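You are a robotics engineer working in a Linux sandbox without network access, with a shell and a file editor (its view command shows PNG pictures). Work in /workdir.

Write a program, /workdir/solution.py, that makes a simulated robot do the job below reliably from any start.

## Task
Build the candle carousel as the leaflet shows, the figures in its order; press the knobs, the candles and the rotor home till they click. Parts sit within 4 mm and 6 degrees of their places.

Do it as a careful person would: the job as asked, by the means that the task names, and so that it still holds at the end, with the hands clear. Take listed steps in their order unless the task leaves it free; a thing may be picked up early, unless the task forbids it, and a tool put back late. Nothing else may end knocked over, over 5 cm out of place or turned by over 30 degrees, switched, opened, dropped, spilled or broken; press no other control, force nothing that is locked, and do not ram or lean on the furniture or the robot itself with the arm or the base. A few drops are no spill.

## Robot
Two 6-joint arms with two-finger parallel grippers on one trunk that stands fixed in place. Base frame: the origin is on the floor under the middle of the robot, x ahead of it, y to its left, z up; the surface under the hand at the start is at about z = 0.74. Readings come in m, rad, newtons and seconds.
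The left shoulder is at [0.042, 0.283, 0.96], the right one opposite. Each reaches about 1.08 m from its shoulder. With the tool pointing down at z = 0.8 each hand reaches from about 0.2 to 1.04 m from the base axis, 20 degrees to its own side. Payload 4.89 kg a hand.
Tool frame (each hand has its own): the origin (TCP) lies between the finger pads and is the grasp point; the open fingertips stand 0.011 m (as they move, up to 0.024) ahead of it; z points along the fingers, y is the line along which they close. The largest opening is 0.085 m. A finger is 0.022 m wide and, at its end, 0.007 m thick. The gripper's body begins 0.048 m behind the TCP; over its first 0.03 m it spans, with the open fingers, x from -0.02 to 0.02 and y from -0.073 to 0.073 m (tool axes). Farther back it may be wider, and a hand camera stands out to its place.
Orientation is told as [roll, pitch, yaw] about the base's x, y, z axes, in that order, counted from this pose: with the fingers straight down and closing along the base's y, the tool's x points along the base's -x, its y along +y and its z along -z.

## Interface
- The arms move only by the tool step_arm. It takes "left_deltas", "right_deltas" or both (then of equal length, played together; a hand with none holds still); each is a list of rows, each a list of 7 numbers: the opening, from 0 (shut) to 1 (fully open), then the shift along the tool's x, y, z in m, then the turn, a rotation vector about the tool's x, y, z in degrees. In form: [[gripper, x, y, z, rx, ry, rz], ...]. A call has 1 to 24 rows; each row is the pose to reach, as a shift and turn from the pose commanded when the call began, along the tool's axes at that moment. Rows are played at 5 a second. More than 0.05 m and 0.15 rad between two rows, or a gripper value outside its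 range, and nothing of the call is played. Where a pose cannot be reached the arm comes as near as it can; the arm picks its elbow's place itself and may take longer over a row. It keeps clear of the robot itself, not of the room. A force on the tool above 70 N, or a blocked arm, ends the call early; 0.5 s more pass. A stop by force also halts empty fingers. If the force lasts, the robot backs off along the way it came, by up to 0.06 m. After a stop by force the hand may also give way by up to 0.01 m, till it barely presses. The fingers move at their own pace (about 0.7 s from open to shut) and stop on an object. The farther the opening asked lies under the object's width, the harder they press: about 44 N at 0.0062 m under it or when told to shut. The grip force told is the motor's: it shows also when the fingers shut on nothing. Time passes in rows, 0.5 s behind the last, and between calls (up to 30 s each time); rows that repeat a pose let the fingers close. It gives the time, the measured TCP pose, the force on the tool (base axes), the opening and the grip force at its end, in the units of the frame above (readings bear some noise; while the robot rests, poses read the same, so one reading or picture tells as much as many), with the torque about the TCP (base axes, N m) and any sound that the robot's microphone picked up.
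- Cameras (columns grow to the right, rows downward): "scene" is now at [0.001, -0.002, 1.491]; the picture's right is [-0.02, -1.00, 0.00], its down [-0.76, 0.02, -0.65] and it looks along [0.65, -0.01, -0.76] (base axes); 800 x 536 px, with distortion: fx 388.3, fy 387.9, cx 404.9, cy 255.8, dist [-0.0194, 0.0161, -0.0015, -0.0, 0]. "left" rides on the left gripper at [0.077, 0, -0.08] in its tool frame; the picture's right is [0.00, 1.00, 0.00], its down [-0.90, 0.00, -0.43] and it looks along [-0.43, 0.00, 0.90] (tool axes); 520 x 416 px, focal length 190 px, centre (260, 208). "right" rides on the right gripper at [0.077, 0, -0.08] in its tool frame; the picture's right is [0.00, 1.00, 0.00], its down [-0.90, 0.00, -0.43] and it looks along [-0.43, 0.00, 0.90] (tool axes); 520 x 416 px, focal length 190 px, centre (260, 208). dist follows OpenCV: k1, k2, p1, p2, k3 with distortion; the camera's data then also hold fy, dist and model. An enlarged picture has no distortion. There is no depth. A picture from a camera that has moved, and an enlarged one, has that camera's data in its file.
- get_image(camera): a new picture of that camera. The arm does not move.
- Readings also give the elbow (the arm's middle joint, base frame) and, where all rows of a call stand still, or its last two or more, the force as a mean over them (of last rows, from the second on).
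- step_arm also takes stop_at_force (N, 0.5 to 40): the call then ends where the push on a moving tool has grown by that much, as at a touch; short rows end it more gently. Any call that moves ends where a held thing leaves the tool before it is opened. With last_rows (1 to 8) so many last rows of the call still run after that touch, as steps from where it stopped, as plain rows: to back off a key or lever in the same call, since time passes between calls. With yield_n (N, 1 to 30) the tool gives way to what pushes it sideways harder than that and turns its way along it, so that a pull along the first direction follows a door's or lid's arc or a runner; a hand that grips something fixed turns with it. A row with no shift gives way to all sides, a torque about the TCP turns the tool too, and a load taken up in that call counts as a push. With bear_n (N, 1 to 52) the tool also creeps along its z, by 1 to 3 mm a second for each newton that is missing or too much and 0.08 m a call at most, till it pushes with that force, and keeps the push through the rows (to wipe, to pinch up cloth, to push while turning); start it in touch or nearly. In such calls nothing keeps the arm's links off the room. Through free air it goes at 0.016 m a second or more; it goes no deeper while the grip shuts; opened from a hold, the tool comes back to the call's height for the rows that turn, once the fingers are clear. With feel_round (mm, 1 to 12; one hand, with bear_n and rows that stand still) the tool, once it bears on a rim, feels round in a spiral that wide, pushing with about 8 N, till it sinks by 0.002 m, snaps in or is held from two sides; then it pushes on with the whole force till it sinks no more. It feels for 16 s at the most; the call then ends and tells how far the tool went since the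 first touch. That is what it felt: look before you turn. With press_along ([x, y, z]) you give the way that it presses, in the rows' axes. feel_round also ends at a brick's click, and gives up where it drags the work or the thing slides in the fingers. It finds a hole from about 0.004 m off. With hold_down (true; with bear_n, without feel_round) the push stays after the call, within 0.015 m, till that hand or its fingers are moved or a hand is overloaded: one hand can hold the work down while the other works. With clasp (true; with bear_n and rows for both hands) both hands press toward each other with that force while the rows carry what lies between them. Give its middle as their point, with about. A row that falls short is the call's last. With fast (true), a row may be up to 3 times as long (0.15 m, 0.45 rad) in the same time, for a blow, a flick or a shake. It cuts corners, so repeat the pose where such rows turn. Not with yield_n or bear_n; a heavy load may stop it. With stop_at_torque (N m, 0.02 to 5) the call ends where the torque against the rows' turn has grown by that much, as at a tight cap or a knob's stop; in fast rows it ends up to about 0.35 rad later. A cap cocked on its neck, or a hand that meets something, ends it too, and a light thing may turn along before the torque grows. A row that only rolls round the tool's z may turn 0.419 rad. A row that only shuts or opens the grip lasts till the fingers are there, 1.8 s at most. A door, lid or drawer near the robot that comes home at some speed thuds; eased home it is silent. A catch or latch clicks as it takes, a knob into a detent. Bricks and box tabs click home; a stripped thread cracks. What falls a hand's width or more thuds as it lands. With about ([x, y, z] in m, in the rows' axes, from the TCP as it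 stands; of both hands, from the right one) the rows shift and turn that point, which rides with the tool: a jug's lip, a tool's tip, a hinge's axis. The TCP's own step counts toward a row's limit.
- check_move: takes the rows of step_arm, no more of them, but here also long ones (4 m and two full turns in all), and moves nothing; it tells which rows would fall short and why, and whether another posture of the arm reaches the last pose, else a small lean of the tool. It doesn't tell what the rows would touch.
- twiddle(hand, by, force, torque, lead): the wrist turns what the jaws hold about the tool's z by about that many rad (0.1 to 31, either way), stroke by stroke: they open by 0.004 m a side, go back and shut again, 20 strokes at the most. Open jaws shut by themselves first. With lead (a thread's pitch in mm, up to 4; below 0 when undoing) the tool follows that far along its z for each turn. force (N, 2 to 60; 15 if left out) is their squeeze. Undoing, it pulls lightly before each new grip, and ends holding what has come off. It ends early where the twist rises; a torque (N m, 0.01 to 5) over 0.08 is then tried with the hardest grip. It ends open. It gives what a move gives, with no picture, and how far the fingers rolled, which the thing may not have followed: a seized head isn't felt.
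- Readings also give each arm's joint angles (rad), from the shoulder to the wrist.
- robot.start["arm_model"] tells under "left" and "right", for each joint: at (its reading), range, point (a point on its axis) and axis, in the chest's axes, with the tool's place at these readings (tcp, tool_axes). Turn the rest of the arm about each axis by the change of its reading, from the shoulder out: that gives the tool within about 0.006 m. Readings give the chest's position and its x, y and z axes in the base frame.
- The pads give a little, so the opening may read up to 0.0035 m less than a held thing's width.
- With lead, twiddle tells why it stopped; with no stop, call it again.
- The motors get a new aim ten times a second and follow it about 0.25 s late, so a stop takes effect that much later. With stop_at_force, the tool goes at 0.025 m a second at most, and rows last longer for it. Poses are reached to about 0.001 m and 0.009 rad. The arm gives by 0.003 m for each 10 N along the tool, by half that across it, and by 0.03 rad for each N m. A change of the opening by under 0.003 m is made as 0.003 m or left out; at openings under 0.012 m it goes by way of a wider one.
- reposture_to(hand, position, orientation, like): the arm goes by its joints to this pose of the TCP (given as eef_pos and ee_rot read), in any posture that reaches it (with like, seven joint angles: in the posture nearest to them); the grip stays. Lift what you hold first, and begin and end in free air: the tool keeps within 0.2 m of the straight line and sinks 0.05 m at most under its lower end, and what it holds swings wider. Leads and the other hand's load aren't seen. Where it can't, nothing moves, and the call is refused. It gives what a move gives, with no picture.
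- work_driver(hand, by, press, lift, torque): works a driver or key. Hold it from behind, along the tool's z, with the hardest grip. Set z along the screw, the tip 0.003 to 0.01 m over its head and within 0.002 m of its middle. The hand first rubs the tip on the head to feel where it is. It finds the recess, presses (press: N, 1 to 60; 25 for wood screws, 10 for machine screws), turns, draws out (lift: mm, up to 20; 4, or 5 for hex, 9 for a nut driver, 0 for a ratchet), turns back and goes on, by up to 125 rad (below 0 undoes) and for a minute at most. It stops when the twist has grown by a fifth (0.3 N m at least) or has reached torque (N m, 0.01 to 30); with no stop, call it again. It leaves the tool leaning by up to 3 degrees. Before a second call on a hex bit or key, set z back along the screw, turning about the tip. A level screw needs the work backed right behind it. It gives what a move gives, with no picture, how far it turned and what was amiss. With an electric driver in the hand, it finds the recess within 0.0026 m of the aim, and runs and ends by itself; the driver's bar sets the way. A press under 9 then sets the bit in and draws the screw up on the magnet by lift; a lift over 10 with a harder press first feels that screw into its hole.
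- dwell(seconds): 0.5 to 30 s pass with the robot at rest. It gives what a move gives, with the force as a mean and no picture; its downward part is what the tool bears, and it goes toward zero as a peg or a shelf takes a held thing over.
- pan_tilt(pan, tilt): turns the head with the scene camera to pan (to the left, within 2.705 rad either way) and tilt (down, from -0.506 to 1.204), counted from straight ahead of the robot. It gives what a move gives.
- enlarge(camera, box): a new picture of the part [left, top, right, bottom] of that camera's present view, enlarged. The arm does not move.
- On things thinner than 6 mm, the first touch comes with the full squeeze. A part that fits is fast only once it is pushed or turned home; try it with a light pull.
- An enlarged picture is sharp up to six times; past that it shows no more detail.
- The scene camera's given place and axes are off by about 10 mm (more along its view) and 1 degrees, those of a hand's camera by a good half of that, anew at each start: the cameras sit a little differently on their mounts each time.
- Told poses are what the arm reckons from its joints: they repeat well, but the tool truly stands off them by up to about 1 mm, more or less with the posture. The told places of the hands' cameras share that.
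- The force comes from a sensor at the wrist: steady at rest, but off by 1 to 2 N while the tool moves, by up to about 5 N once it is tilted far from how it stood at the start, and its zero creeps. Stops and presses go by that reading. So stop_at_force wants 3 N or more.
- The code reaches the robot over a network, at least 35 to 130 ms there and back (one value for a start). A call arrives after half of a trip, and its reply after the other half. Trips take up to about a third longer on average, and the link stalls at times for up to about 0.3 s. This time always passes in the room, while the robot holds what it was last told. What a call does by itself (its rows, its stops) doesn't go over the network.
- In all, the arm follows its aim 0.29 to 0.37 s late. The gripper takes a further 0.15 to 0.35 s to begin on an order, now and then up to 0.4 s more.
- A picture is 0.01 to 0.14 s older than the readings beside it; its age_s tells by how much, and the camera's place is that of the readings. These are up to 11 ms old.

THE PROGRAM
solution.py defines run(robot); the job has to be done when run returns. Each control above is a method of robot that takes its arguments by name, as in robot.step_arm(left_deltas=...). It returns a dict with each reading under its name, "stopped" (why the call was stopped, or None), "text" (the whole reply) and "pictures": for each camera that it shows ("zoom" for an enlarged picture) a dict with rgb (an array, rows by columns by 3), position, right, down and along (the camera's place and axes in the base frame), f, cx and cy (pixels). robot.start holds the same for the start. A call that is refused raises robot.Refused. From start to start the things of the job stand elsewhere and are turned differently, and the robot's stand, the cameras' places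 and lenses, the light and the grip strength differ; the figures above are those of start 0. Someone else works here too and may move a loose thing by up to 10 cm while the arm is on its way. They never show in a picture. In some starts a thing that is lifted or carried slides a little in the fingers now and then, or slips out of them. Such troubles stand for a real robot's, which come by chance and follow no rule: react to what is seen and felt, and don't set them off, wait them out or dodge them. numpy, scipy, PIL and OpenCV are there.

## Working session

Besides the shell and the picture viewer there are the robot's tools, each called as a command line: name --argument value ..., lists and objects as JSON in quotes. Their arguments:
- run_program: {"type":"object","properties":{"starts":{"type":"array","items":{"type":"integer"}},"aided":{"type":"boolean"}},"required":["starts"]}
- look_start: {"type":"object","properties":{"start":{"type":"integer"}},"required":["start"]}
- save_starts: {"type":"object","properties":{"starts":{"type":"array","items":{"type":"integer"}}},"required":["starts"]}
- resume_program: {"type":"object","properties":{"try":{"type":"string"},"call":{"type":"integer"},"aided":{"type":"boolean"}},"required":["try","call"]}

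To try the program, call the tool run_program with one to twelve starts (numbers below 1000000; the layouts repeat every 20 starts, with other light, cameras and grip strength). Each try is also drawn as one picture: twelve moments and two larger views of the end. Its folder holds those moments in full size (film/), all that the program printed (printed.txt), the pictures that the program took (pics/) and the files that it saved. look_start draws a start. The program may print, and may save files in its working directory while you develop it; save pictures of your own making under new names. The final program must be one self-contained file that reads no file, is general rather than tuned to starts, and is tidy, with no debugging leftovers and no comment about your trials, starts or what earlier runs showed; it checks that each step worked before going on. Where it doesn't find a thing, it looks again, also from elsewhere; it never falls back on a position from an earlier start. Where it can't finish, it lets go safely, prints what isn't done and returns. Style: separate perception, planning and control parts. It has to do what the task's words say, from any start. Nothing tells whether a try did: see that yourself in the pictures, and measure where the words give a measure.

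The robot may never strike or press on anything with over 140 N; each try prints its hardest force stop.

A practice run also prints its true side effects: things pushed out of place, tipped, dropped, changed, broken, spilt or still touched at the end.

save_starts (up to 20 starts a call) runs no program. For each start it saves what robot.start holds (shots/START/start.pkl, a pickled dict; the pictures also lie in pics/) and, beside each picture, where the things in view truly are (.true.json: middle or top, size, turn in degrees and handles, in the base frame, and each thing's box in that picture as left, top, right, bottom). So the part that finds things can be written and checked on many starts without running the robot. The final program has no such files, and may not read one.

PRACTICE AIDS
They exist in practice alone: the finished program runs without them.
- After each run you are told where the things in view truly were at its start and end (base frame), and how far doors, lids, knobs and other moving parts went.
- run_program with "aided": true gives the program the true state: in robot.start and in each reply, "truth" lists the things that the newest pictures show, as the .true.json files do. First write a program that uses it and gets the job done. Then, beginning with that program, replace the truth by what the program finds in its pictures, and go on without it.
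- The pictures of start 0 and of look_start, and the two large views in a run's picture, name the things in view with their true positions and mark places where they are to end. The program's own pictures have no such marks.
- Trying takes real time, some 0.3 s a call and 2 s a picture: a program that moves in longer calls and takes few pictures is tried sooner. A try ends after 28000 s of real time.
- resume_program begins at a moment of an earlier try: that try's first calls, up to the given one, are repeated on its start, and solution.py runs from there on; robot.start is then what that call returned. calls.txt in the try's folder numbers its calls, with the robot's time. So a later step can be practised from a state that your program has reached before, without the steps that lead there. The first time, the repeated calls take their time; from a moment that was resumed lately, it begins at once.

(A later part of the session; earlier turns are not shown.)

```bash
cd /workdir; grep -n "def centring" -A32 src/planner.py; grep -n "def wedging" -A22 src/planner.py; grep -n "def off_axis" -A10 src/scene.py; sed -n '/\[87[0-9]\]/,$p' runs/045_start88/full.txt | cut -c1-200 | head -120
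```

```text
567:def centring(scene, rotor):
568-    """Poses of a seated rotor that shove the crossbar away from the side to which the spindle leans, and lean it back.
569-
570-    Else the crossbar's play on its posts may add to the spindle's play in the crossbar.
571-    """
572-    foot = make_pose(scene.seat(SPINDLE_STEP)[:3, 3])
573-    axis = unit((rotor - foot)[:3, 3])
574-    swings = [turn(np.cross(axis, UP + lean * DEG * unit(axis * (1, 1, 0)))) for lean in (-0.85,) * 3 + (0.45,) * 2]
575-    return [foot @ make_pose(axes=swing) @ inverse(foot) @ rotor for swing in swings]
576-
577-
578-def gates_of(scene, step):
579-    """Where a part meets a tip or a mouth on its way down, as (pose, its own point there); and where it ends.
580-
581-    The crossbar comes down aslant, so that it meets one post after the other.
582-    """
583-    seat, foot = scene.seat(step), np.zeros(3)
584-    if step.kind not in (TURNTABLE, CROSSBAR):
585-        return [(seat @ upright(UP * step.depth * MM), foot)], seat
586-    spindle = scene.built[SPINDLE_STEP]
587-    tip = transform(spindle.pose, UP * SPINDLE.height)
588-    if step.kind is TURNTABLE:
589-        seat = upright(spindle.pose[:3, 3] + np.array(step.place) * MM, heading(seat[:3, 0]))
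590-        return [(make_pose(tip, seat[:3, :3]), foot), (at_height(seat, tip[2] - 0.02), foot)], seat
591-    first, second = (transform(scene.seat(post), UP * POST.height) for post in POST_STEPS)
592-    seat = at_height(upright((first + second) / 2, heading(first - second)), seat[2, 3])
593-    aslant, holes = seat[:3, :3] @ turn([0, CROSSBAR_DIP, 0]), np.c_[SOCKET_PLACES, (0, 0)] * MM
594-    return [(make_pose(top - aslant @ hole, aslant), hole) for top, hole in zip((tip, first, second), (foot, *holes))], seat
595-
596-
597-class HoleSearch:
598-    """Where to aim next, given where a hole was expected and the spots at which a part did not go in."""
599-
556:def wedging(scene, spindle, side):
557-    """Poses of a seated spindle that shove its bearing against the ring's wall on one side, and leave it leaning there.
558-
559-    A bearing that stands free in the ring may tip over under the weight of a single figure.
560-    """
561-    centre = at_height(scene.seat(BEARING_STEP), spindle[2, 3])[:3, 3]
562-    plumb = make_pose(centre, turn(np.cross(spindle[:3, 2], UP)) @ spindle[:3, :3])
563-    return [nudged(plumb, np.r_[(side * shove + UP * lift) * MM, np.cross(UP, side) * lean * DEG])
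564-            for shove, lift, lean in ((0, 1, -2), (2.3, 1, -2), (2.3, 1, -2), (1, 0.3, 4))]
565-
566-
567-def centring(scene, rotor):
568-    """Poses of a seated rotor that shove the crossbar away from the side to which the spindle leans, and lean it back.
569-
570-    Else the crossbar's play on its posts may add to the spindle's play in the crossbar.
571-    """
572-    foot = make_pose(scene.seat(SPINDLE_STEP)[:3, 3])
573-    axis = unit((rotor - foot)[:3, 3])
574-    swings = [turn(np.cross(axis, UP + lean * DEG * unit(axis * (1, 1, 0)))) for lean in (-0.85,) * 3 + (0.45,) * 2]
575-    return [foot @ make_pose(axes=swing) @ inverse(foot) @ rotor for swing in swings]
576-
577-
578-def gates_of(scene, step):
289:    def off_axis(self, step):
290-        """How far a built part's middle stands from the base's axis."""
291-        return np.hypot(*transform(inverse(self.base.pose), self.built[step].middle)[:2])
292-
293-    def find_base(self, views):
294-        """Finds the base anew after it has been moved; tells whether it did."""
295-        base = find_part(BASE, views, self.floor, self.stands)
296-        if base:
297-            self.move(None, nearest_turn(base, self.base.pose))
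298-        return bool(base)
299-
[873]   sink True F [-0.9  0.2  0.1] part [ -2.8  -2.8 193. ]
[874]   play 2 6 True F [-0.7 -0.3  0.1] w16.0 err [-0.1 -0.5  0.3] part [ -2.9  -2.8 189.2]
[875]   play 7 6 False F [-0.5 -0.8  1.5] w16.0 err [0.1 0.4 0. ] part [ -1.9  -3.  187.7]
[879]   ! heard: snap
[890]   fit#364 sharpen base q0.94 [-0.2  0.2  0.1 -0.   0.   0. ]
[890]   fit#365 measure_seated rotor q0.90 [ 1.7 -1.4 -0.   1.9  1.7  2.3]
[890]   NOT HOME rotor [ -2.3  -2.9  -0.    2.   -0.  -90. ]
[890]  built rotor [-2.3 -2.9 -0. ] lean 1.7
[900]   fit#366 sharpen base q0.92 [ 0.3 -0.2  0.1  0.  -0.  -0. ]
[900]   fit#367 measure_seated spindle q0.91 [-0.5  0.5 -0.   0.6  1.  -0. ]
[900]   fit#368 measure_seated turntable q0.89 [-0.   0.3 -0.   0.6 -0.1  0. ]
[900]   fit#369 measure_seated post q0.87 [ 0.2  0.2  0.   0.   0.1 -0. ]
[900]   fit#370 measure_seated post q0.89 [ 0.   0.3 -0.  -0.   0.1 -0. ]
[900]   fit#371 measure_seated crossbar q0.78 [ 0.1  0.2 -0.1 -0.1 -0.4 -0.1]
[900]   fit#372 measure_seated knob q0.95 [ 0.2 -0.1 -0.  -0.3 -1.2 -0. ]
[900]   fit#373 measure_seated knob q0.83 [ 0.1 -0.9 -0.   0.3 -0.9 -0. ]
[900]   fit#374 measure_seated candle q0.91 [0.2 0.1 0.  0.1 0.4 0. ]
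[900]   fit#375 measure_seated candle q0.85 [-0.  -0.2  0.  -0.1  0.1 -0. ]
[900]   fit#376 measure_seated candle q0.96 [ 0.   0.3 -0.   0.3 -0.4 -0. ]
[900]   fit#377 measure_seated candle q0.86 [0.2 0.3 0.  0.2 0.6 0. ]
[900]   fit#378 measure_seated rotor q0.86 [ 0.3 -0.5 -0.  -0.7 -1.1 -0.7]
[900]   OFF AXIS 4.0 [-2.8 -2.8] bar [-0.8 -0.5]
[905]   fit#379 sharpen base q0.97 [ 0.6  0.1 -0.1  0.  -0.   0.1]
[905]   fit#380 measure_seated rotor q0.88 [ 0.1 -0.2  0.  -0.  -0.1 -0.2]
[911]   RIGHTED rotor
[920]   fit#381 sharpen base q0.91 [-0.5  0.1  0.2  0.   0.  -0.1]
[920]   fit#382 measure_seated spindle q0.93 [-0.1  0.2 -0.   0.6  0.9 -0. ]
[920]   fit#383 measure_seated turntable q0.90 [ 0.   0.2  0.  -0.  -0.1 -0. ]
[920]   fit#384 measure_seated post q0.90 [ 0.3  0.  -0.  -0.   0.1 -0. ]
[920]   fit#385 measure_seated post q0.87 [ 0.1  0.3  0.   0.1 -0.1  0. ]
[920]   fit#386 measure_seated crossbar q0.80 [ 0.  -0.1 -0.1 -0.1 -1.  -0.1]
[920]   fit#387 measure_seated knob q0.95 [-0.1 -0.  -0.   0.8 -1.1  0. ]
[920]   fit#388 measure_seated knob q0.90 [ 0.2  0.3 -0.   0.3 -0.2  0. ]
[920]   fit#389 measure_seated candle q0.93 [ 0.1 -0.2  0.  -0.1 -0.1  0. ]
[920]   fit#390 measure_seated candle q0.90 [ 0.1 -0.2  0.  -0.1  0.  -0. ]
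[920]   fit#391 measure_seated candle q0.94 [-0.1  0.2  0.   0.3 -0.   0. ]
[920]   fit#392 measure_seated candle q0.87 [ 0.2  0.1 -0.   0.1 -0.2 -0. ]
[920]   fit#393 measure_seated rotor q0.86 [-0.2  0.2 -0.  -0.1 -0.1  0.2]
[920]   OFF AXIS 4.0 [-3.  -2.6] bar [-0.9 -0.5]
[925]   fit#394 sharpen base q0.96 [ 0.5 -0.2 -0.2 -0.   0.   0.1]
[925]   fit#395 measure_seated rotor q0.89 [ 0.1  0.1  0.   0.1 -0.1 -0.1]
[931]   RIGHTED rotor
[940]   fit#396 sharpen base q0.93 [-0.5  0.   0.1 -0.  -0.  -0. ]
[940]   fit#397 measure_seated spindle q0.81 [0.9 0.2 0.  0.6 0.  0. ]
[940]   fit#398 measure_seated turntable q0.91 [-0.7 -0.3 -0.  -0.3  1.2  0. ]
[940]   fit#399 measure_seated post q0.91 [ 0.2  0.1 -0.  -0.1  0.2 -0. ]
[940]   fit#400 measure_seated post q0.86 [-0.   0.3  0.  -0.1  0.2 -0. ]
[940]   fit#401 measure_seated crossbar q0.81 [ 0.4  0.2 -0.   0.2 -0.   0.2]
[940]   fit#402 measure_seated knob q0.97 [-0.  -0.  -0.   0.4 -0.5  0. ]
[940]   fit#403 measure_seated knob q0.84 [-0.  -0.2 -0.1  0.  -0.8 -0. ]
[940]   fit#404 measure_seated candle q0.95 [-0.2  0.   0.  -0.1  0.   0. ]
[940]   fit#405 measure_seated candle q0.91 [-0.2  0.   0.  -0.2  0.2 -0. ]
[940]   fit#406 measure_seated candle q0.94 [0.2 0.2 0.  0.2 0.  0. ]
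[940]   fit#407 measure_seated candle q0.83 [ 0.8 -0.2 -0.  -0.2 -1.2 -0. ]
[940]   fit#408 measure_seated rotor q0.87 [-0.2 -0.1 -0.  -0.3  1.2  0.1]
[940]   OFF AXIS 4.1 [-2.6 -3.2] bar [-0.7 -0.9]
[945]   fit#409 sharpen base q0.98 [ 0.3  0.5 -0.   0.  -0.   0. ]
[945]   fit#410 measure_seated rotor q0.86 [ 0.3  0.1  0.   0.2  0.1 -0.1]
[951]   RIGHTED rotor
[960]   fit#411 sharpen base q0.93 [-0.4 -0.5  0.2 -0.   0.  -0. ]
[960]   fit#412 measure_seated spindle q0.89 [ 0.  -0.   0.   0.5  1.1 -0. ]
[960]   fit#413 measure_seated turntable q0.90 [ 0.8  0.3 -0.   0.7 -1.3 -0. ]
[960]   fit#414 measure_seated post q0.90 [ 0.2  0.1  0.   0.   0.2 -0. ]
[960]   fit#415 measure_seated post q0.88 [-0.   0.3  0.   0.   0.4 -0. ]
[960]   fit#416 measure_seated crossbar q0.80 [-0.  -0.2 -0.1  0.   0.2 -0.1]
[960]   fit#417 measure_seated knob q0.92 [ 0.   0.  -0.  -0.  -0.6 -0. ]
[960]   fit#418 measure_seated knob q0.89 [-0.3 -0.2 -0.1  0.3 -0.5  0. ]
[960]   fit#419 measure_seated candle q0.93 [ 0.  -0.   0.  -0.1  0.   0. ]
[960]   fit#420 measure_seated candle q0.87 [ 0.   0.   0.   0.  -0.1  0. ]
[960]   fit#421 measure_seated candle q0.97 [-0.   0.3 -0.   0.2 -0.1 -0. ]
[960]   fit#422 measure_seated candle q0.88 [-0.2  0.1 -0.   0.1  0.2  0. ]
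[960]   fit#423 measure_seated rotor q0.86 [ 0.6  0.3 -0.   0.2 -1.2  0.1]
[961]   OFF AXIS 4.4 [-3.1 -3.1] bar [-0.9 -0.9]
Not done: centring the rotor.
END t=1362 open []
```

```bash
cd /workdir; cat src/parts.py src/leaflet.py; cat tmp/f2.py; cat tmp/e3.py
```

```text
from shapes import *
# ======================================================================================
# The kit: shapes and colours of its parts (mm, origin under the middle of the foot).
# ======================================================================================


@dataclass(eq=False)
class Kind:
    """A sort of thing.

    marks: (colour, points in mm); margins: (colour, points that lack it); symmetry: how often it repeats
    in a turn, 0 if it is round; wheel: round as a whole, so that only details show how it is turned;
    telltale: where the two ends look alike, the height of the spot that marks the top and the radius around it.
    """
    name: str
    solids: list
    marks: list
    margins: tuple = ()
    symmetry: int = 0
    wheel: bool = False
    telltale: tuple = ()

    def __post_init__(self):
        self.cloud = np.vstack([solid.surface(max(4 * MM, solid.reach / 25)) for solid in self.solids])
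        self.radius = np.hypot(*self.cloud[:, :2].T).max()
        self.height = self.cloud[:, 2].max()
        self.middle = UP * self.height / 2
        self.length = max(self.height, 2 * self.radius)
        self.hull = Block(self.cloud.min(axis=0) / MM, self.cloud.max(axis=0) / MM)
        self.colour = self.marks[0][0] if self.marks else "white"
        if self.marks:
            self.core, around = self.marks[0][1].mean(axis=0) * MM, self.margins[1] * MM
            self.outward = unit(around - self.cloud[cKDTree(self.cloud).query(around)[1]])


def circle(radius, height, count=8, phase=0.0):
    angle = phase + np.arange(count) * 2 * np.pi / count
    return np.c_[radius * np.cos(angle), radius * np.sin(angle), np.full(count, float(height))]


def column(radius, *heights):
    return np.vstack([circle(radius, height, 6) for height in heights])


def patch(xs, ys, height):
    return np.array([(x, y, height) for x in xs for y in ys], float)


def tube(outer, inner, low, high, at=(0, 0)):
    return Lathe([(outer, low), (outer, high)], [(outer, high), (inner, high)], (inner, low, high), at)


def blade(angle):
    pitch = about_z(angle) @ turn([BLADE_PITCH, 0, 0])
    corners = np.array([(13, -4.2, 0), (70, -16, 0), (76, 0, 0), (70, 16, 0), (13, 4.2, 0)]) * MM
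    return Vane(corners @ pitch.T + UP * 12 * MM, 1.5 * MM)


BLADE_PITCH = 28 * DEG
SOCKET_PLACES = np.array([(74, 0), (-74, 0)])
CUP_PLACES = np.array([(52.7, 62.8), (-52.7, 62.8), (-52.7, -62.8), (52.7, -62.8)])
PEG_PLACES = circle(36, 0, 3, 30 * DEG)[:, :2]
RACK_FLOOR = 5
RACK_PLACES = {"spindle": [(0, 0)], "post": [(-69, 0), (69, 0)],
               "candle": [(-69, 51.5), (-23, 51.5), (23, 51.5), (69, 51.5)]}

BASE = Kind(
    "base",
    [Lathe([(99.8, 0), (99.8, 14.7), (96, 18.4)], [(96, 18.4)]), tube(14.45, 10.95, 18.4, 24.5),
     *(tube(11.3, 6.3, 18.4, 31.8, place) for place in SOCKET_PLACES),
     *(tube(10.8, 7.65, 18.4, 31.1, place) for place in CUP_PLACES)],
    [("walnut", np.vstack([circle(35, 18), circle(58, 18, 12), circle(94, 18, 16)]))],
    ("walnut", circle(116, 10, 16)), symmetry=2, wheel=True)
BEARING = Kind(
    "bearing",
    [Lathe([(9, 0), (10, 1), (10, 17), (9, 18)], [(4.85, 18)], (4.0, 5, 18))],
    [("white", column(6.5, 6, 15))], ("white", np.vstack([circle(17, 9), circle(4, 34, 4)])), telltale=(18, 7))
SPINDLE = Kind(
    "spindle",
    [Lathe([(1.2, 0), (3, 2), (3, 174), (2, 175)], [(2, 175)]), Lathe([(8, 15), (8, 21)], [(8, 21)])],
    [("brass", circle(5.5, 18)), ("white", column(1, 45, 70, 95, 120, 145, 168)[::3])], ("brass", circle(15, 18)))
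TURNTABLE = Kind(
    "turntable",
    [Lathe([(51.9, 0), (51.9, 5.2), (51.3, 6)], [(51.3, 6)]), tube(8.8, 3.8, 6, 24),
     *(Lathe([(2.9, 6), (2.9, 15), (2, 16)], [(2, 16)], at=place) for place in PEG_PLACES)],
    [("pale", np.vstack([circle(25, 6), circle(46, 6, 16)]))], ("pale", circle(61, 3, 16)), symmetry=3, wheel=True)
PEG = Kind("peg", [Lathe([(2.9, 0), (2.9, 9), (2, 10)], [(2.9, 0), (2, 10)])], [])
GNOME = Kind(
    "gnome",
    [Lathe([(10.8, 0), (11.9, 1), (11.8, 12.5), (8, 28), (6.3, 30), (7.4, 32), (7.5, 36.5), (5.8, 40), (0.9, 52)],
           [(6.3, 30), (5.8, 40)])],
    [("red", np.vstack([column(8, 5, 14), column(1.5, 44)]))], ("red", circle(19, 10)))
SNOWMAN = Kind(
    "snowman",
    [Lathe([(10.2, 0), (12, 3), (12, 15), (7.4, 22.7), (9, 27.3), (8.8, 32), (7, 37), (8.9, 37), (8.9, 38.6),
            (6, 38.6), (6, 47)], [(6, 47)])],
    [("white", column(9, 5, 12)), ("black", column(3, 43))], ("white", circle(19, 10)))
FIR = Kind(
    "fir",
    [Lathe([(11, 0), (11.9, 1), (11.9, 11.2), (8.4, 21.2), (10.4, 21.9), (5.6, 34.4), (7.4, 34.9), (0.9, 52)])],
    [("green", np.vstack([column(8, 5, 14), column(3, 28), column(1.5, 42)]))], ("green", circle(19, 10)))
POST = Kind(
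    "post",
    [Lathe([(5, 0), (6, 1), (6, 14), (7.8, 14), (8.9, 19.5), (6.9, 26), (8.3, 47), (8.1, 75), (7.8, 98), (6.6, 115),
            (8.4, 123), (7.4, 126), (3.95, 126), (3.95, 147), (3, 148)], [(3, 148)])],
    [("beech", np.vstack([column(3, 5, 35, 60, 85, 118), column(1, 143)]))],
    ("beech", np.vstack([circle(15, 35), circle(15, 110), circle(3, -8, 4), circle(3, 156, 4)])))
CROSSBAR = Kind(
    "crossbar",
    [Block((-88, -12, 0), (88, 12, 10)),
     *(Lathe([(radius, 9.9), (radius, 10)], [(radius, 10)], at=(x, 0))
       for x, radius in ((-74, 4.8), (0, 4.4), (74, 4.8)))],
    [("walnut", patch((-83, -55, -20, 20, 55, 83), (-7, 7), 8))],
    ("walnut", np.vstack([patch((-70, -25, 25, 70), (-22, 22), 5), patch((-97, 97), (-5, 5), 5),
                          *(patch((-60, -25, 25, 60), (0,), height) for height in (-14, 24))])), symmetry=2)
KNOB = Kind(
    "knob",
    [Lathe([(8, 0), (9, 1), (9, 15), (6.5, 20), (2, 25)], [(4.5, 0)], (4, 0, 13))],
    [("red", np.vstack([column(6, 4, 13), column(1.5, 21)]))],
    ("red", np.vstack([circle(15, 8), circle(12, 23), circle(4, -7, 4), circle(3, 32, 4)])))
CANDLE = Kind(
    "candle",
    [Lathe([(6, 0), (7, 1), (7, 63), (4, 66)], [(4, 66)])],
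    [("red", column(3.5, 5, 22, 40, 59))],
    ("red", np.vstack([circle(14, 22), circle(14, 52), circle(3, -7, 4), circle(3, 74, 4)])), telltale=(70, 3))
ROTOR = Kind(
    "rotor",
    [Lathe([(13, 0), (14, 1), (14, 20), (7.9, 22), (7.9, 38), (4, 42)], [(14, 20), (4, 42), (3.6, 0)], (3.4, 0, 15)),
     *(blade(k * np.pi / 4) for k in range(8))],
    [("walnut", np.vstack([column(9, 18), column(4, 34)]))], ("walnut", circle(30, 14, 16)), symmetry=8, wheel=True)
RACK = Kind(
    "rack",
    [Block((-90, -20, 0), (90, 72, 20))],
    [("pale", patch((-82, -45, 0, 45, 82), (-13, 25, 66), 20)),
     ("red", np.array([(x, y, z) for x, y in RACK_PLACES["candle"] for z in (35, 60)]))],
    ("pale", np.vstack([patch((-60, 0, 60), (-32, 84), 10), patch((-102, 102), (0, 50), 10)])), symmetry=1)

# The room that the spindle may lean into as long as no crossbar holds it, and that which the figures go round in.
SWAY = Kind("sway", [Lathe([(5, 30), (19, 175)])], [])
ROUND = Kind("round", [Lathe([(48, 6), (48, 21), (45, 44), (42, 53), (37, 58)])], [])

# A leaflet stand: a plate, and a sheet that leans back along x from the plate's front edge.
STAND_PLATE = Block((-95, -210, 0), (95, 210, 3))
STAND_SHEET = Block((-2, -210, 0), (2, 210, 299), make_pose((-95 * MM, 0, 4 * MM), turn([0, 30 * DEG, 0])))
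STAND = Kind("leaflet stand", [STAND_PLATE, STAND_SHEET], [], symmetry=1)

CAMERA_PLACE = np.array([0.077, 0, -0.08])
CAMERA_BLOCKS = [Block((63, -17, -118), (102, 17, -80)), Block((30, -7, -128), (70, 7, -100))]


def finger_reach(opening):
    """How far the fingertips stand ahead of the TCP: they swing on 57 mm links."""
    sine = (opening / 2 - 5.3 * MM) / (57.15 * MM)
    return 24 * MM - 57.15 * MM * (0.9957 - np.sqrt(1 - sine ** 2))


@functools.lru_cache(64)
def hand_blocks(opening):
    """The gripper as (block, wanted extra room) in the tool frame."""
    half, tip = opening / 2 / MM, finger_reach(opening) / MM
    knuckle = 66 + 7 * opening / 0.085
    blocks = [(Block((-20, -41, -96), (20, 41, -47)), 3 * MM),
              (Block((-55, -17, -120), (-30, 17, -79)), 4 * MM),
              *((block, 5 * MM) for block in CAMERA_BLOCKS)]
    for side in (-1, 1):
        blocks += [(Block((-11, side * half, tip - 38), (11, side * (half + 7.5), tip)), 0.0),
                   (Block((-11, side * (half + 6), tip - 42), (11, side * (half + 13.5), tip - 6)), 0.0),
                   (Block((-18, side * (half + 1), -60), (18, side * (half + 37), tip - 41)), 2 * MM),
                   (Block((-15, side * 30, -96), (15, side * knuckle, tip - 66)), 3 * MM)]
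    return blocks
from parts import *
# ======================================================================================
# The leaflet's steps, in their order.
# ======================================================================================


@dataclass(eq=False)
class Step:
    """One part going onto its host (an earlier step; None for the base).

    place: where its foot ends in the host's frame, and depth: how far it slides to get there (mm).
    """
    kind: Kind
    host: "Step"
    place: tuple
    depth: float
    clicks: bool = False


BEARING_STEP = Step(BEARING, None, (0, 0, 18.4), 6.1)
SPINDLE_STEP = Step(SPINDLE, BEARING_STEP, (0, 0, 5), 13)
TURNTABLE_STEP = Step(TURNTABLE, SPINDLE_STEP, (0, 0, 22), 153)
FIGURE_STEPS = [Step(kind, TURNTABLE_STEP, (*PEG_PLACES[peg], 6), 10) for kind, peg in ((GNOME, 1), (SNOWMAN, 0), (FIR, 2))]
POST_STEPS = [Step(POST, None, (*place, 18.4), 13.4) for place in SOCKET_PLACES]
CROSSBAR_STEP = Step(CROSSBAR, None, (0, 0, 144.4), 22)
KNOB_STEPS = [Step(KNOB, post, (0, 0, 136), 12, clicks=True) for post in POST_STEPS]
CANDLE_STEPS = [Step(CANDLE, None, (*place, 18.4), 12.7, clicks=True) for place in CUP_PLACES]
ROTOR_STEP = Step(ROTOR, SPINDLE_STEP, (0, 0, 163), 12, clicks=True)

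LEAFLET = [BEARING_STEP, SPINDLE_STEP, TURNTABLE_STEP, *FIGURE_STEPS, *POST_STEPS, CROSSBAR_STEP,
           *KNOB_STEPS, *CANDLE_STEPS, ROTOR_STEP]
exec(open('/workdir/tmp/dr.py').read())
import glob
for run in sys.argv[1:]:
    L=getlog(run); F=L['fits']; T={e[0]:e[3].get('t') for e in L['log']}
    print('==',run); B=None; on=False
    for f in F:
        if f['kind']=='base' and f['q']>.6: B=f['pose']
        if f['who']!='measure_seated' or f['q']<.6: continue
        o=lambda h:(transform(inverse(B),transform(f['pose'],UP*h*MM))*1000)[:2].round(1)
        t=max(v for k,v in T.items() if k<=f['n'] and v)
        if f['kind']=='crossbar': on=True; print(' t%4.0f bar'%t,o(5),'q%.2f'%f['q'],len(f['views']))
        elif on and f['kind']=='spindle': print(' t%4.0f     spindle foot'%t,o(0),'bar level',o(127),'rotor level',o(184),'q%.2f'%f['q'],len(f['views']))
        elif on and f['kind']=='rotor': print(' t%4.0f         rotor'%t,o(21),'q%.2f'%f['q'],len(f['views']))
    del L
exec(open('/workdir/tmp/dr.py').read())
import glob
for d in sorted(glob.glob('/workdir/runs/0[34]*')):
    run=d.split('/')[-1]
    if int(run[:3])<int(sys.argv[1]) or not os.path.exists(d+'/full.txt') or 'is built' not in open(d+'/full.txt').read(): continue
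    L=getlog(run); F=L['fits']
    last=lambda k:[f for f in F if f['kind']==k][-1]
    try: B=last('base')['pose']; r=last('rotor')['pose']; s=last('spindle')['pose']; c=last('crossbar')['pose']; t=last('turntable')['pose']
    except IndexError: continue
    fr=unit(B[:3,3]*(-1,-1,0)); A=np.array([fr,np.cross(UP,fr)])
    o=lambda T,h:(A@(transform(T,UP*h*MM)-B[:3,3])*1000).round(1)
    R=o(r,21); print(run,'rotor',R,'|%.1f|'%np.linalg.norm(R),'lean %.1f'%(lean_of(r)/DEG),'foot',o(s,0),'sp127',o(s,127),'bar',o(c,5),'tt',o(t,3),'lean %.1f'%(lean_of(t)/DEG))
    del L
```

```bash
cd /workdir; python tmp/calls.py 045_start88 875 912 | cut -c1-220; python tmp/f2.py 045_start88 045_start86; cat src/arm.py
```

```text
875 right 7 t1185.8 [ 0.588 -0.073  0.976] [ 1.4 -0.2 59.8] F [-0.5 -0.8  1.5] w16.0 last [ 0.    -0.    -0.     0.006  0.     0.     0.   ] stopped in row 7 (right hand): the force on the tool changed
876 right 2 t1186.9 [ 0.588 -0.073  0.975] [ 1.4 -0.2 59.8] F [-0.4 -0.7  4.4] w16.0 last [ 0.    -0.    -0.     0.001  0.     0.     0.   ] 
877 right 2 t1188.0 [ 0.588 -0.073  0.975] [ 1.3 -0.3 59.8] F [-0.3 -1.   6.3] w16.0 last [ 0.    -0.    -0.     0.001  0.     0.     0.   ] 
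878 right 2 t1189.2 [ 0.588 -0.073  0.975] [ 1.3 -0.2 59.8] F [-0.3 -0.9  8.4] w16.0 last [ 0.    -0.    -0.     0.001  0.     0.     0.   ] 
879 right 2 t1190.3 [ 0.589 -0.073  0.974] [ 1.4  0.  59.8] F [-0.4  0.  10.9] w16.0 last [ 0.    -0.    -0.     0.001  0.     0.     0.   ] 
880 right 1 t1191.2 [ 0.588 -0.074  0.974] [ 1.4  0.1 59.8] F [-0.1  0.6  2.6] w16.0 last [ 0.     0.     0.    -0.004  0.     0.     0.   ] 
881 right 16 t1195.2 [ 0.585 -0.072  0.974] [ 0.7  0.4 59.8] F [-1.   0.1 -0.4] w16.0 last [ 0.    -0.     0.003 -0.001  0.748  0.251  0.108] 
882 right 1 t1196.1 [ 0.585 -0.072  0.974] [ 0.7  0.4 59.8] F [-0.7  0.2 -0.3] w16.0 last [0. 0. 0. 0. 0. 0. 0.] 
883 right 1 t1197.5 [ 0.585 -0.072  0.974] [ 0.7  0.4 59.8] F [-1.5 -0.1 -0.1] w23.6 last [0.271 0.    0.    0.    0.    0.    0.   ] 
884 right 5 t1199.2 [ 0.585 -0.072  1.004] [ 0.7  0.4 59.8] F [-0.9 -0.3 -0.7] w23.6 last [ 0.271  0.     0.    -0.03   0.     0.     0.   ] 
885 right 9 t1201.8 [ 0.615 -0.09   1.028] [ 0.7  0.4 59.8] F [-1.2  0.2 -0.3] w23.6 last [ 0.271  0.    -0.035 -0.025  0.     0.     0.   ] 
888 right 3 t1203.3 [ 0.555 -0.055  1.03 ] [ 0.6  0.4 59.8] F [-0.8 -0.1  0. ] w23.6 last [ 0.271 -0.     0.07  -0.     0.005 -0.006  0.001] 
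891 right 1 t1205.8 [ 0.555 -0.055  1.03 ] [ 0.7  0.4 59.8] F [-1.  -0.1  0.3] w85.1 last [1. 0. 0. 0. 0. 0. 0.] 
892 right 24 t1211.5 [ 0.57  -0.03   1.032] [ -0.1 -25.1 -69.9] F [-0.9  1.6  0.1] w85.1 last [  1.     -0.028  -0.001  -0.003  28.161 -14.16  127.423] 
893 right 2 t1212.7 [ 0.57  -0.03   1.032] [ -0.1 -25.1 -69.9] F [-0.9  1.6  0.1] w85.1 last [1. 0. 0. 0. 0. 0. 0.] 
895 right 16 t1216.8 [ 0.499 -0.055  1.016] [ -0.2 -39.9 -10.1] F [-1.4  2.5 -2.7] w85.1 last [  1.      0.008  -0.076   0.015 -32.333 -13.587 -50.708] 
897 right 16 t1220.9 [ 0.537 -0.126  1.022] [  0.3 -35.2  49.9] F [-0.7  0.1 -3. ] w85.1 last [  1.     -0.043  -0.063   0.027 -36.599   4.483 -47.658] 
899 right 16 t1225.0 [ 0.599 -0.11   1.032] [  0.1 -25.  110.1] F [-1.1 -1.2 -0.6] w85.1 last [  1.     -0.048  -0.037   0.021 -30.001   9.14  -52.023] 
901 right 24 t1233.7 [ 0.564 -0.088  1.034] [ -0.5  -4.5 -33.9] F [-0.7  0.5 -0.9] w25.8 last [  0.306  -0.03    0.026   0.012  36.94    9.032 139.579] 
902 right 10 t1236.4 [ 0.554 -0.083  1.035] [ -0.8   1.6 -75.2] F [-0.8  0.   0. ] w25.8 last [ 0.306  0.012 -0.001 -0.001  1.257  6.076 41.134] 
904 right 3 t1237.9 [ 0.621 -0.065  1.034] [ -0.8   1.5 -75.1] F [-1.4  0.1  0.5] w25.8 last [ 0.306  0.     0.07   0.    -0.018 -0.05  -0.021] 
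906 right 2 t1239.5 [ 0.588 -0.074  1.034] [ -0.7   1.6 -75.2] F [-0.6  0.3 -0.1] w25.8 last [ 0.306 -0.    -0.035 -0.    -0.083 -0.066  0.096] 
907 right 13 t1242.9 [ 0.589 -0.074  0.974] [ -0.8   1.6 -75.1] F [-0.5 -0.2  0.3] w25.8 last [ 0.306 -0.002  0.001  0.06  -0.005 -0.061  0.001] 
908 right 1 t1244.3 [ 0.589 -0.074  0.974] [ -0.7   1.6 -75.1] F [-0.4 -0.1  0.7] w15.2 last [ 0.  0.  0.  0. -0.  0. -0.] 
909 right 15 t1248.0 [ 0.587 -0.072  0.974] [ -0.4   1.1 -75.1] F [-0.6 -0.2  0.1] w15.2 last [ 0.     0.002 -0.001 -0.    -0.369 -0.22  -0.066] 
910 right 1 t1249.3 [ 0.587 -0.072  0.974] [ -0.3   1.1 -75.1] F [-0.5  0.1  0. ] w26.2 last [0.306 0.    0.    0.    0.    0.    0.   ] 
911 right 8 t1251.7 [ 0.587 -0.072  1.034] [ -0.4   1.1 -75.1] F [-0.7  0.1 -0.5] w26.2 last [ 0.306  0.001 -0.    -0.06   0.     0.     0.   ] 
912 right 1 t1253.6 [ 0.587 -0.072  1.034] [ -0.4   1.1 -75.1] F [-0.7 -0.1 -0.2] w85.1 last [1. 0. 0. 0. 0. 0. 0.] 
== 045_start88
 t 775 bar [-0.4 -0.5] q0.86 4
 t 910     spindle foot [0.2 0.1] bar level [-2.  -1.7] rotor level [-2.9 -2.5] q0.91 4
 t 910 bar [-0.9 -0.4] q0.81 4
 t1171     spindle foot [-0.3  0.2] bar level [-2.1 -2. ] rotor level [-2.9 -3.1] q0.78 4
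 t1203         rotor [-3.  -3.1] q0.90 4
 t1225     spindle foot [0.2 0.7] bar level [-1.2 -1.5] rotor level [-1.8 -2.6] q0.91 4
 t1225 bar [-0.8 -0.4] q0.78 4
 t1225         rotor [-2.8 -2.8] q0.86 4
 t1238         rotor [-3.  -2.4] q0.88 2
 t1269     spindle foot [-0.1  0.3] bar level [-1.4 -1.6] rotor level [-2.  -2.4] q0.93 4
 t1269 bar [-0.9 -0.3] q0.80 4
 t1269         rotor [-3.  -2.6] q0.86 4
 t1282         rotor [-3.  -2.2] q0.89 2
 t1312     spindle foot [-0.1 -0.6] bar level [-1.5 -0.7] rotor level [-2.2 -0.8] q0.81 4
 t1312 bar [-0.7 -0.7] q0.81 4
 t1312         rotor [-2.6 -3.2] q0.87 4
 t1323         rotor [-3. -3.] q0.86 2
 t1355     spindle foot [-0.3  0.2] bar level [-1.4 -2.1] rotor level [-1.9 -3.2] q0.89 4
 t1355 bar [-0.9 -0.7] q0.80 4
 t1355         rotor [-3.1 -3.1] q0.86 4
== 045_start86
 t 611 bar [0.1 0.7] q0.82 4
 t1066 bar [0.3 0.8] q0.74 5
 t1205 bar [0.3 1.1] q0.80 5
 t1329 bar [0.4 1.3] q0.78 5
 t1412         rotor [1.6 2.7] q0.84 4
 t1440     spindle foot [-0.1 -0.1] bar level [0.8 1.7] rotor level [1.3 2.5] q0.85 5
 t1440 bar [0.  1.1] q0.80 5
 t1440         rotor [2.2 3. ] q0.74 5
 t1449         rotor [1.7 3.1] q0.84 2
 t1489     spindle foot [-0.2 -0.4] bar level [1.6 0.5] rotor level [2.5 0.9] q0.85 5
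 t1489 bar [0.2 1. ] q0.79 5
 t1489         rotor [2.1 1.2] q0.76 5
from planner import *
# ======================================================================================
# Control, part 1: one arm.
# ======================================================================================

FULL_OPENING = 0.085
ROWS_PER_CALL = 24
SIDE_GIVE = 0.2 * MM
MOST_JOLTS = 3


class Trouble(Exception):
    """Something did not go as planned, so that the step has to be tried anew; `part` is a loose part to look for."""

    def __init__(self, message, part=None):
        super().__init__(message)
        self.part = part


class Slip(Trouble):
    """A part has left the fingers."""


class Arm:
    """Plays paths, keeps track of the commanded pose (`aim`) and of what it holds, and takes pictures.

    target: the pose at which it is about to take or put in a part; failed_at: the targets at which that failed;
    misses: the failures since it took its load; jolts: the calls in a row that an overload has ended.
    """

    def __init__(self, robot, name):
        self.robot, self.name = robot, name
        self.clicked, self.bias, self.pictures, self.jolts = False, np.zeros(3), 0, 0
        self.read(robot.start)
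        self.aim, self.opening = self.pose, FULL_OPENING
        self.kinematics = Kinematics(robot.start["arm_model"][name], np.array(robot.start["chest position"]))
        self.camera = Camera(robot.start["pictures"][name], self.pose)
        self.load = self.load_width = self.taken_from = None
        self.parked, self.target, self.failed_at, self.misses = False, None, [], 0

    @property
    def effort(self):
        return 0.3 * self.parked

    @property
    def carried(self):
        """The load where it is now."""
        return Thing(self.load.kind, self.pose @ self.load.pose)

    def read(self, reply):
        axes = Rotation.from_euler("xyz", reply[f"{self.name}_ee_rot"]).as_matrix() @ tool_axes(0)
        self.pose = make_pose(reply[f"{self.name}_eef_pos"] + self.bias, axes)
        self.force = np.array(reply[f"{self.name}_wrist_force"])
        self.width = reply[f"{self.name}_width"]
        for sound in re.findall(r"snap|click|pop", str(reply.get("heard"))):
            self.clicked = sound != "pop"

    def deltas(self, poses):
        steps = [inverse(self.aim) @ pose for pose in poses]
        rows = [[self.opening / FULL_OPENING, *step[:3, 3], *turn_vector(step[:3, :3]) / DEG] for step in steps]
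        return {f"{self.name}_deltas": np.array(rows).tolist()}

    def play(self, poses, **options):
        """Plays one row for each pose, as far as they are within reach; tells whether all of them ran."""
        if self.jolts >= MOST_JOLTS:
            raise Trouble(f"the {self.name} arm is stuck")
        rows = self.within_reach(poses)
        for first in range(0, len(rows), ROWS_PER_CALL):
            chunk = rows[first:first + ROWS_PER_CALL]
            try:
                reply = self.robot.step_arm(**self.deltas(chunk), **options)
            except self.robot.Refused as refusal:
                raise Trouble(f"a move was refused ({refusal})") from refusal
            self.read(reply)
            felt = reply["stopped"] and "as much as was asked" in reply["stopped"]
            self.aim = self.got_to(chunk[-1]) if felt else self.pose if reply["stopped"] else chunk[-1]
            if self.load and (self.width < 0.45 * self.load_width or "left the tool" in str(reply["stopped"])):
                part, self.load = self.carried, None
                raise Slip(f"the {part.kind.name} slipped out of the fingers", part)
            self.jolts = self.jolts + 1 if reply["stopped"] and not felt else 0
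            if reply["stopped"]:
                return False
        return len(rows) == len(poses)

    def within_reach(self, poses):
        reaches = self.kinematics.reaches
        return list(itertools.takewhile(reaches, poses)) if reaches(self.aim) else poses

    def got_to(self, end):
        """The pose on the way from the aim to `end` that the tool has come to."""
        run = (end - self.aim)[:3, 3]
        return between(self.aim, end, (self.pose - self.aim)[:3, 3] @ run / max(run @ run, 1e-12))

    def move(self, *corners, stride=0.04):
        """Moves through free air and comes to rest."""
        poses = rows_along([self.aim, *corners], stride) + [corners[-1]]
        if len(self.within_reach(poses)) < len(poses):
            raise Trouble("a move is out of reach")
        arrived = self.play(poses)
        miss = np.linalg.norm((self.pose - self.aim)[:3, 3])
        self.aim = between(self.aim, self.pose, 0.25 if miss < 2 * MM else 1.0)
        if not arrived or miss > 5 * MM:
            raise Trouble("the arm did not arrive")

    def feel(self, goal, stride, force):
        """Moves straight toward a pose till something pushes back; tells whether it got there."""
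        before, way = self.force, unit((goal - self.aim)[:3, 3])
        arrived = self.play(rows_along([self.aim, goal], stride, stride / 0.1), stop_at_force=force)
        return arrived and (before - self.force) @ way < force / 2

    def steady(self, goal, point):
        """Nudges the tool so that a point that rides with it comes nearer to where the goal has it."""
        for _ in range(2):
            miss = transform(goal, point) - transform(self.pose, point)
            if np.hypot(*miss[:2]) > 0.45 * MM:
                self.play([shifted(self.aim, 0.8 * miss * (1, 1, 0.5))])

    def sink(self, way, limit):
        """Goes this far in small steps, giving way to side forces; tells whether it did so against less than `limit`."""
        before, end, along = self.force, self.pose[:3, 3] + way, unit(way)
        for _ in range(12):
            push = self.force - before
            if -push @ along > limit:
                break
            if (end - self.pose[:3, 3]) @ along < 0.7 * MM:
                return True
            side = push - (push @ along) * along
            self.play([shifted(self.aim, along * min(1.5 * MM, way @ along) + side * SIDE_GIVE * (np.linalg.norm(side) > 1))])
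        return False

    def ease_off(self, push):
        """Lessens a downward push till the arm gives by this much at most."""
        self.play([at_height(self.aim, max(self.aim[2, 3], self.pose[2, 3] - push))])

    def set_fingers(self, opening):
        self.opening = opening
        self.play([self.aim])

    def view(self, box, through_load=False):
        """An enlarged picture. The told places of tool and camera differ by a fixed bias, which is averaged out here."""
        picture = self.robot.enlarge(camera=self.name, box=box)["pictures"]["zoom"]
        view = View(picture, self.camera, self.width, None if through_load else self.load)
        self.pictures += 1
        change = (view.tool - self.pose)[:3, 3] / self.pictures
        self.bias, self.pose, self.aim = self.bias + change, shifted(self.pose, change), shifted(self.aim, change)
        return view

    def look_at(self, points, room, through_load=False):
        return self.view(self.camera.box_around(self.pose, points, room), through_load)
```

```bash
cd /workdir; awk '/plan rotor/{f=1} f' runs/045_start86/full.txt | cut -c1-170 | grep -v "measure_seated \(candle\|knob\|post\|turnt\)" | head -230
```

```text
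[737]  plan rotor right pick -0/-0/0 place 1/-0/-1 cost 0.2 
[742]   fit#319 sharpen rotor q0.92 [-0.4  0.1  1.9  0.   0.   0.1]
[742]   fit#320 measure_resting rotor q0.92 [-0.   0.   0.1 -0.  -0.   0. ]
[745]   fit#321 take rotor q0.94 [ 0.1  0.  -0.3 -0.  -0.   0. ]
[745]   fit#322 take rotor q0.92 [ 0.   0.  -0.1 -0.   0.   0. ]
[747]   fit#323 measure_gripped rotor q0.94 [ 0.3  0.2  0.1  0.  -0.1  0.1]
[754]   fit#324 sharpen base q0.98 [ 0.1  0.5  0.1 -0.  -0.   0.1]
[756]   fit#325 refined rotor q0.80 [ 0.  -0.  -0.  -0.  -0.1 -0. ]
[756]   fit#326 refined rotor q0.80 [ 0.  -0.   0.  -0.  -0.2 -0. ]
[762]   sink False F [0.7 1.4 6.2] part [  0.5  -0.2 198.2]
[770]   sink False F [0.9 1.6 6.4] part [  0.1  -0.7 198.1]
[777]   sink False F [0.6 1.4 6.5] part [ -0.6   0.7 198. ]
[783]   sink False F [0.2 1.4 6.3] part [ -0.4  -1.  198.2]
[789]   sink False F [0.6 1.4 6.6] part [  1.5   1.5 198.1]
[797]   sink False F [0.6 1.6 6.6] part [  1.4  -1.3 198.3]
[803]   sink False F [0.7 1.4 6.3] part [ -0.7   0.3 198. ]
[810]   sink False F [0.  1.4 6.5] part [  1.7   0.7 198.1]
[816]   sink False F [0.8 1.4 6.6] part [ -1.   -0.1 198.1]
[822]   sink False F [0.5 1.1 6. ] part [  0.2  -1.4 198.1]
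[828]   sink False F [0.3 1.4 6.3] part [  0.7   1.2 198. ]
[834]   sink False F [0.7 1.7 6.4] part [ -0.5  -1.3 198.1]
[840]   sink False F [0.7 1.5 6.4] part [ -1.2  -0.8 198.3]
[846]   sink False F [0.4 1.6 5.9] part [  3.    0.5 198.2]
[854]   sink False F [0.  1.4 6.4] part [  1.4  -2.  198. ]
[860]   sink False F [0.5 1.4 6.5] part [  2.6  -0.  198.2]
Trouble: the rotor does not go in.
[872]   fit#327 sharpen base q0.84 [ 0.1  0.2 -0.4 -0.  -0.   0.1]
[872]   fit#331 measure_seated crossbar q0.74 [ 0.3  0.2 -0.   0.1 -0.3 -0.4]
[872]  recovered; loose:  ['rotor']
[872] STEP 15 rotor 
[878]   fit#338 sharpen base q0.95 [-0.3 -0.2  0.3  0.  -0.  -0. ]
[880]   fit#339 refined rotor q0.82 [-0.   0.1 -0.   0.   0.  -0.1]
[880]   fit#340 refined rotor q0.83 [-0.1  0.1 -0.   0.  -0.  -0.1]
[887]   sink False F [0.4 1.5 6.5] part [  0.9  -0.7 198.3]
[895]   sink False F [0.3 1.7 6.3] part [ -0.2   0.9 198.3]
[903]   sink False F [0.2 1.3 8.1] part [  0.5  -0.6 198.3]
[911]   sink False F [0.1 1.2 5.6] part [ -0.5   0.4 198.3]
[918]   sink False F [0.4 1.  8.1] part [ -0.1  -1.4 198.5]
[925]   sink False F [0.  1.3 8.5] part [ -0.7  -0.3 198.2]
[932]   sink False F [-0.4  1.1  6.7] part [  2.    1.1 198.2]
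[938]   sink False F [0.3 0.8 6.7] part [  1.1   1.5 198.2]
[945]   sink False F [0.1 1.2 7.9] part [ -0.5  -0.9 198.3]
[953]   sink False F [0.  1.1 6.1] part [  2.1  -0.2 198.2]
[959]   sink False F [0.1 1.1 6.1] part [ -1.6   0.3 198.2]
[967]   sink False F [-0.6  1.   8.9] part [  2.5  -1.6 198.4]
[975]   sink False F [-0.1  0.8  6.4] part [  1.    0.4 198.3]
[983]   sink False F [-0.3  1.   9. ] part [  1.4  -0.9 198. ]
[991]   sink False F [0.3 1.  6.9] part [ -0.9  -1.2 198.2]
[997]   sink False F [0.1 0.9 6.6] part [  1.3  -2.2 198.2]
Trouble: the rotor does not go in.
[1009]   fit#341 sharpen base q0.86 [ 0.1  0.3 -0.5  0.   0.  -0. ]
[1009]   fit#345 measure_seated crossbar q0.80 [-0.1  0.3 -0.   0.7  0.2  0. ]
[1009]  recovered; loose:  ['rotor']
[1009] STEP 15 rotor 
[1015]   fit#352 sharpen base q0.95 [ 0.5 -0.2  0.6  0.   0.  -0. ]
[1017]   fit#353 refined rotor q0.83 [-0.  -0.1  0.1 -0.1  0.   0.3]
[1017]   fit#354 refined rotor q0.83 [-0.1 -0.1  0.3 -0.2  0.1  0.3]
[1022]   sink False F [-0.4  1.   7.3] part [  0.2   0.4 198.5]
[1028]   sink False F [0.  0.8 7. ] part [  0.9  -0.6 198.4]
[1034]   sink False F [-0.7  1.4  6.5] part [ -0.1  -0.1 198.4]
[1040]   sink False F [-0.2  1.6  6.4] part [ -0.4  -0.6 198.5]
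[1046]   sink False F [-0.2  1.3  6.7] part [ -0.2  -1.4 198.4]
[1052]   sink False F [0.2 0.9 6.5] part [ -1.2   0.5 198.3]
[1058]   sink False F [-0.2  1.2  6.7] part [  2.    0.8 198.4]
[1064]   sink False F [0.1 1.5 5.9] part [ -1.7  -0.5 198.6]
[1070]   sink False F [-0.4  1.5  6.5] part [  0.8   2.  198.3]
[1076]   sink False F [-0.4  1.8  7. ] part [  1.8  -0.5 198.3]
[1082]   sink False F [0.4 1.6 7.2] part [  1.3  -1.1 198.3]
[1088]   sink False F [-0.1  1.9  6.2] part [  0.    2.5 198.1]
[1096]   sink False F [-0.2  1.7  9. ] part [  0.5  -1.8 198.4]
[1102]   sink False F [0.  1.3 6.6] part [ -0.3  -1.4 198.4]
[1108]   sink False F [-0.6  1.2  6.2] part [  0.1   2.1 198.2]
[1114]   sink False F [-0.1  1.5  6.7] part [ -0.7  -1.4 198.4]
Trouble: the rotor does not go in.
[1126]   fit#355 sharpen base q0.87 [-0.5  0.2 -0.5  0.   0.  -0. ]
[1126]   fit#359 measure_seated crossbar q0.78 [ 0.1  0.2 -0.  -0.1 -0.   0.1]
[1126]  recovered; loose:  ['rotor']
[1126] STEP 15 rotor 
[1128]   fit#366 refined rotor q0.83 [ 0.1  0.  -0.   0.  -0.1  0. ]
[1128]   fit#367 refined rotor q0.84 [ 0.1  0.  -0.1  0.  -0.1  0. ]
[1131]   play 8 4 False F [-0.2  1.5  0. ] w16.1 err [0.3 0.3 0. ] part [189.1 214.8   1.3]
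[1134]  plan rotor right pick 105/0/0 place 106/0/-0 cost 0.2 
[1138]   fit#368 sharpen rotor q0.89 [-0.6  0.  -0.  -0.   0.   0.4]
[1138]   fit#369 measure_resting rotor q0.89 [ 0.  0.  0.  0. -0. -0.]
[1141]   fit#370 take rotor q0.88 [-0.2 -0.2  0.1 -0.  -0.   0. ]
[1141]   fit#371 take rotor q0.88 [-0.1 -0.1  0.  -0.  -0.   0. ]
[1143]   fit#372 measure_gripped rotor q0.90 [-0.1 -0.2 -0.  -0.   0.  -0.1]
[1150]   fit#373 sharpen base q0.93 [ 0.5  0.6 -0.2  0.  -0.  -0. ]
[1150]   fit#374 measure_seated spindle q0.47 [-0.  -0.   0.   0.  -0.7 -0. ]
[1152]   fit#375 refined rotor q0.85 [ 0.1 -0.   0.1 -0.  -0.1  0.1]
[1152]   fit#376 refined rotor q0.85 [ 0.1 -0.1  0.2 -0.  -0.1  0.1]
[1159]   sink False F [-0.4  1.   8.5] part [  0.8   0.3 199.2]
[1164]   sink False F [-0.3  1.8  6.2] part [ -0.1  -0.4 198.9]
[1169]   sink False F [-0.2  1.5  6. ] part [  1.3  -1.1 199.2]
[1176]   sink True F [-0.4  0.9 -0.8] part [ -0.9   0.9 193.1]
[1177]   play 2 6 True F [-0.5  0.7  0.1] w15.2 err [-0.4  0.2  0.3] part [ -1.    0.9 189.2]
[1178]   play 7 6 False F [-0.4  1.   0.5] w15.2 err [ 0. -0.  0.] part [ -0.6   0.7 188.5]
[1185]   ! heard: snap
[1196]   fit#377 sharpen base q0.91 [-0.  -0.3  0.5 -0.  -0.   0. ]
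[1196]   fit#378 measure_seated rotor q0.84 [-0.4 -0.3  0.5 -0.9  0.5 -0.1]
[1196]   NOT HOME rotor [ 1.4  2.7  0.5 -0.7  0.5 -0.3]
[1196]  built rotor [1.4 2.7 0. ] lean 0.9
[1208]   fit#379 sharpen base q0.88 [-0.4 -0.3 -0.4 -0.  -0.   0. ]
[1208]   fit#380 measure_seated spindle q0.85 [-0.2  0.2 -0.  -0.8  0.4  0. ]
[1208]   fit#384 measure_seated crossbar q0.80 [-0.3 -0.3 -0.  -0.7  0.   0.1]
[1208]   fit#391 measure_seated rotor q0.74 [-0.1  0.2  0.1  0.7  0.   0.2]
[1208]   OFF AXIS 3.7 [2.2 3. ] bar [0.  1.1]
[1212]   fit#392 sharpen base q0.96 [ 0.5  0.2  0.4  0.   0.  -0.1]
[1212]   fit#393 measure_seated rotor q0.84 [ 0.2  0.1  0.  -0.1 -0.4 -0.1]
[1218]   RIGHTED rotor
[1230]   fit#394 sharpen base q0.88 [-0.6 -0.2 -0.2 -0.   0.   0. ]
[1230]   fit#395 measure_seated spindle q0.85 [-0.2 -0.1 -0.  -0.4  0.8 -0. ]
[1230]   fit#399 measure_seated crossbar q0.79 [ 0.1 -0.1 -0.1 -0.3 -0.   0. ]
[1230]   fit#406 measure_seated rotor q0.76 [-0.2 -0.1  0.1  0.4 -0.3  0.1]
[1230]   OFF AXIS 2.4 [2.1 1.2] bar [0.2 1.1]
[1230]   OFF AXIS 2.4 [2.1 1.2] bar [0.2 1.1]
[1232]   OFF AXIS 2.4 [2.1 1.2] bar [0.2 1.1]
The carousel is built.
END t=1498 open []
```

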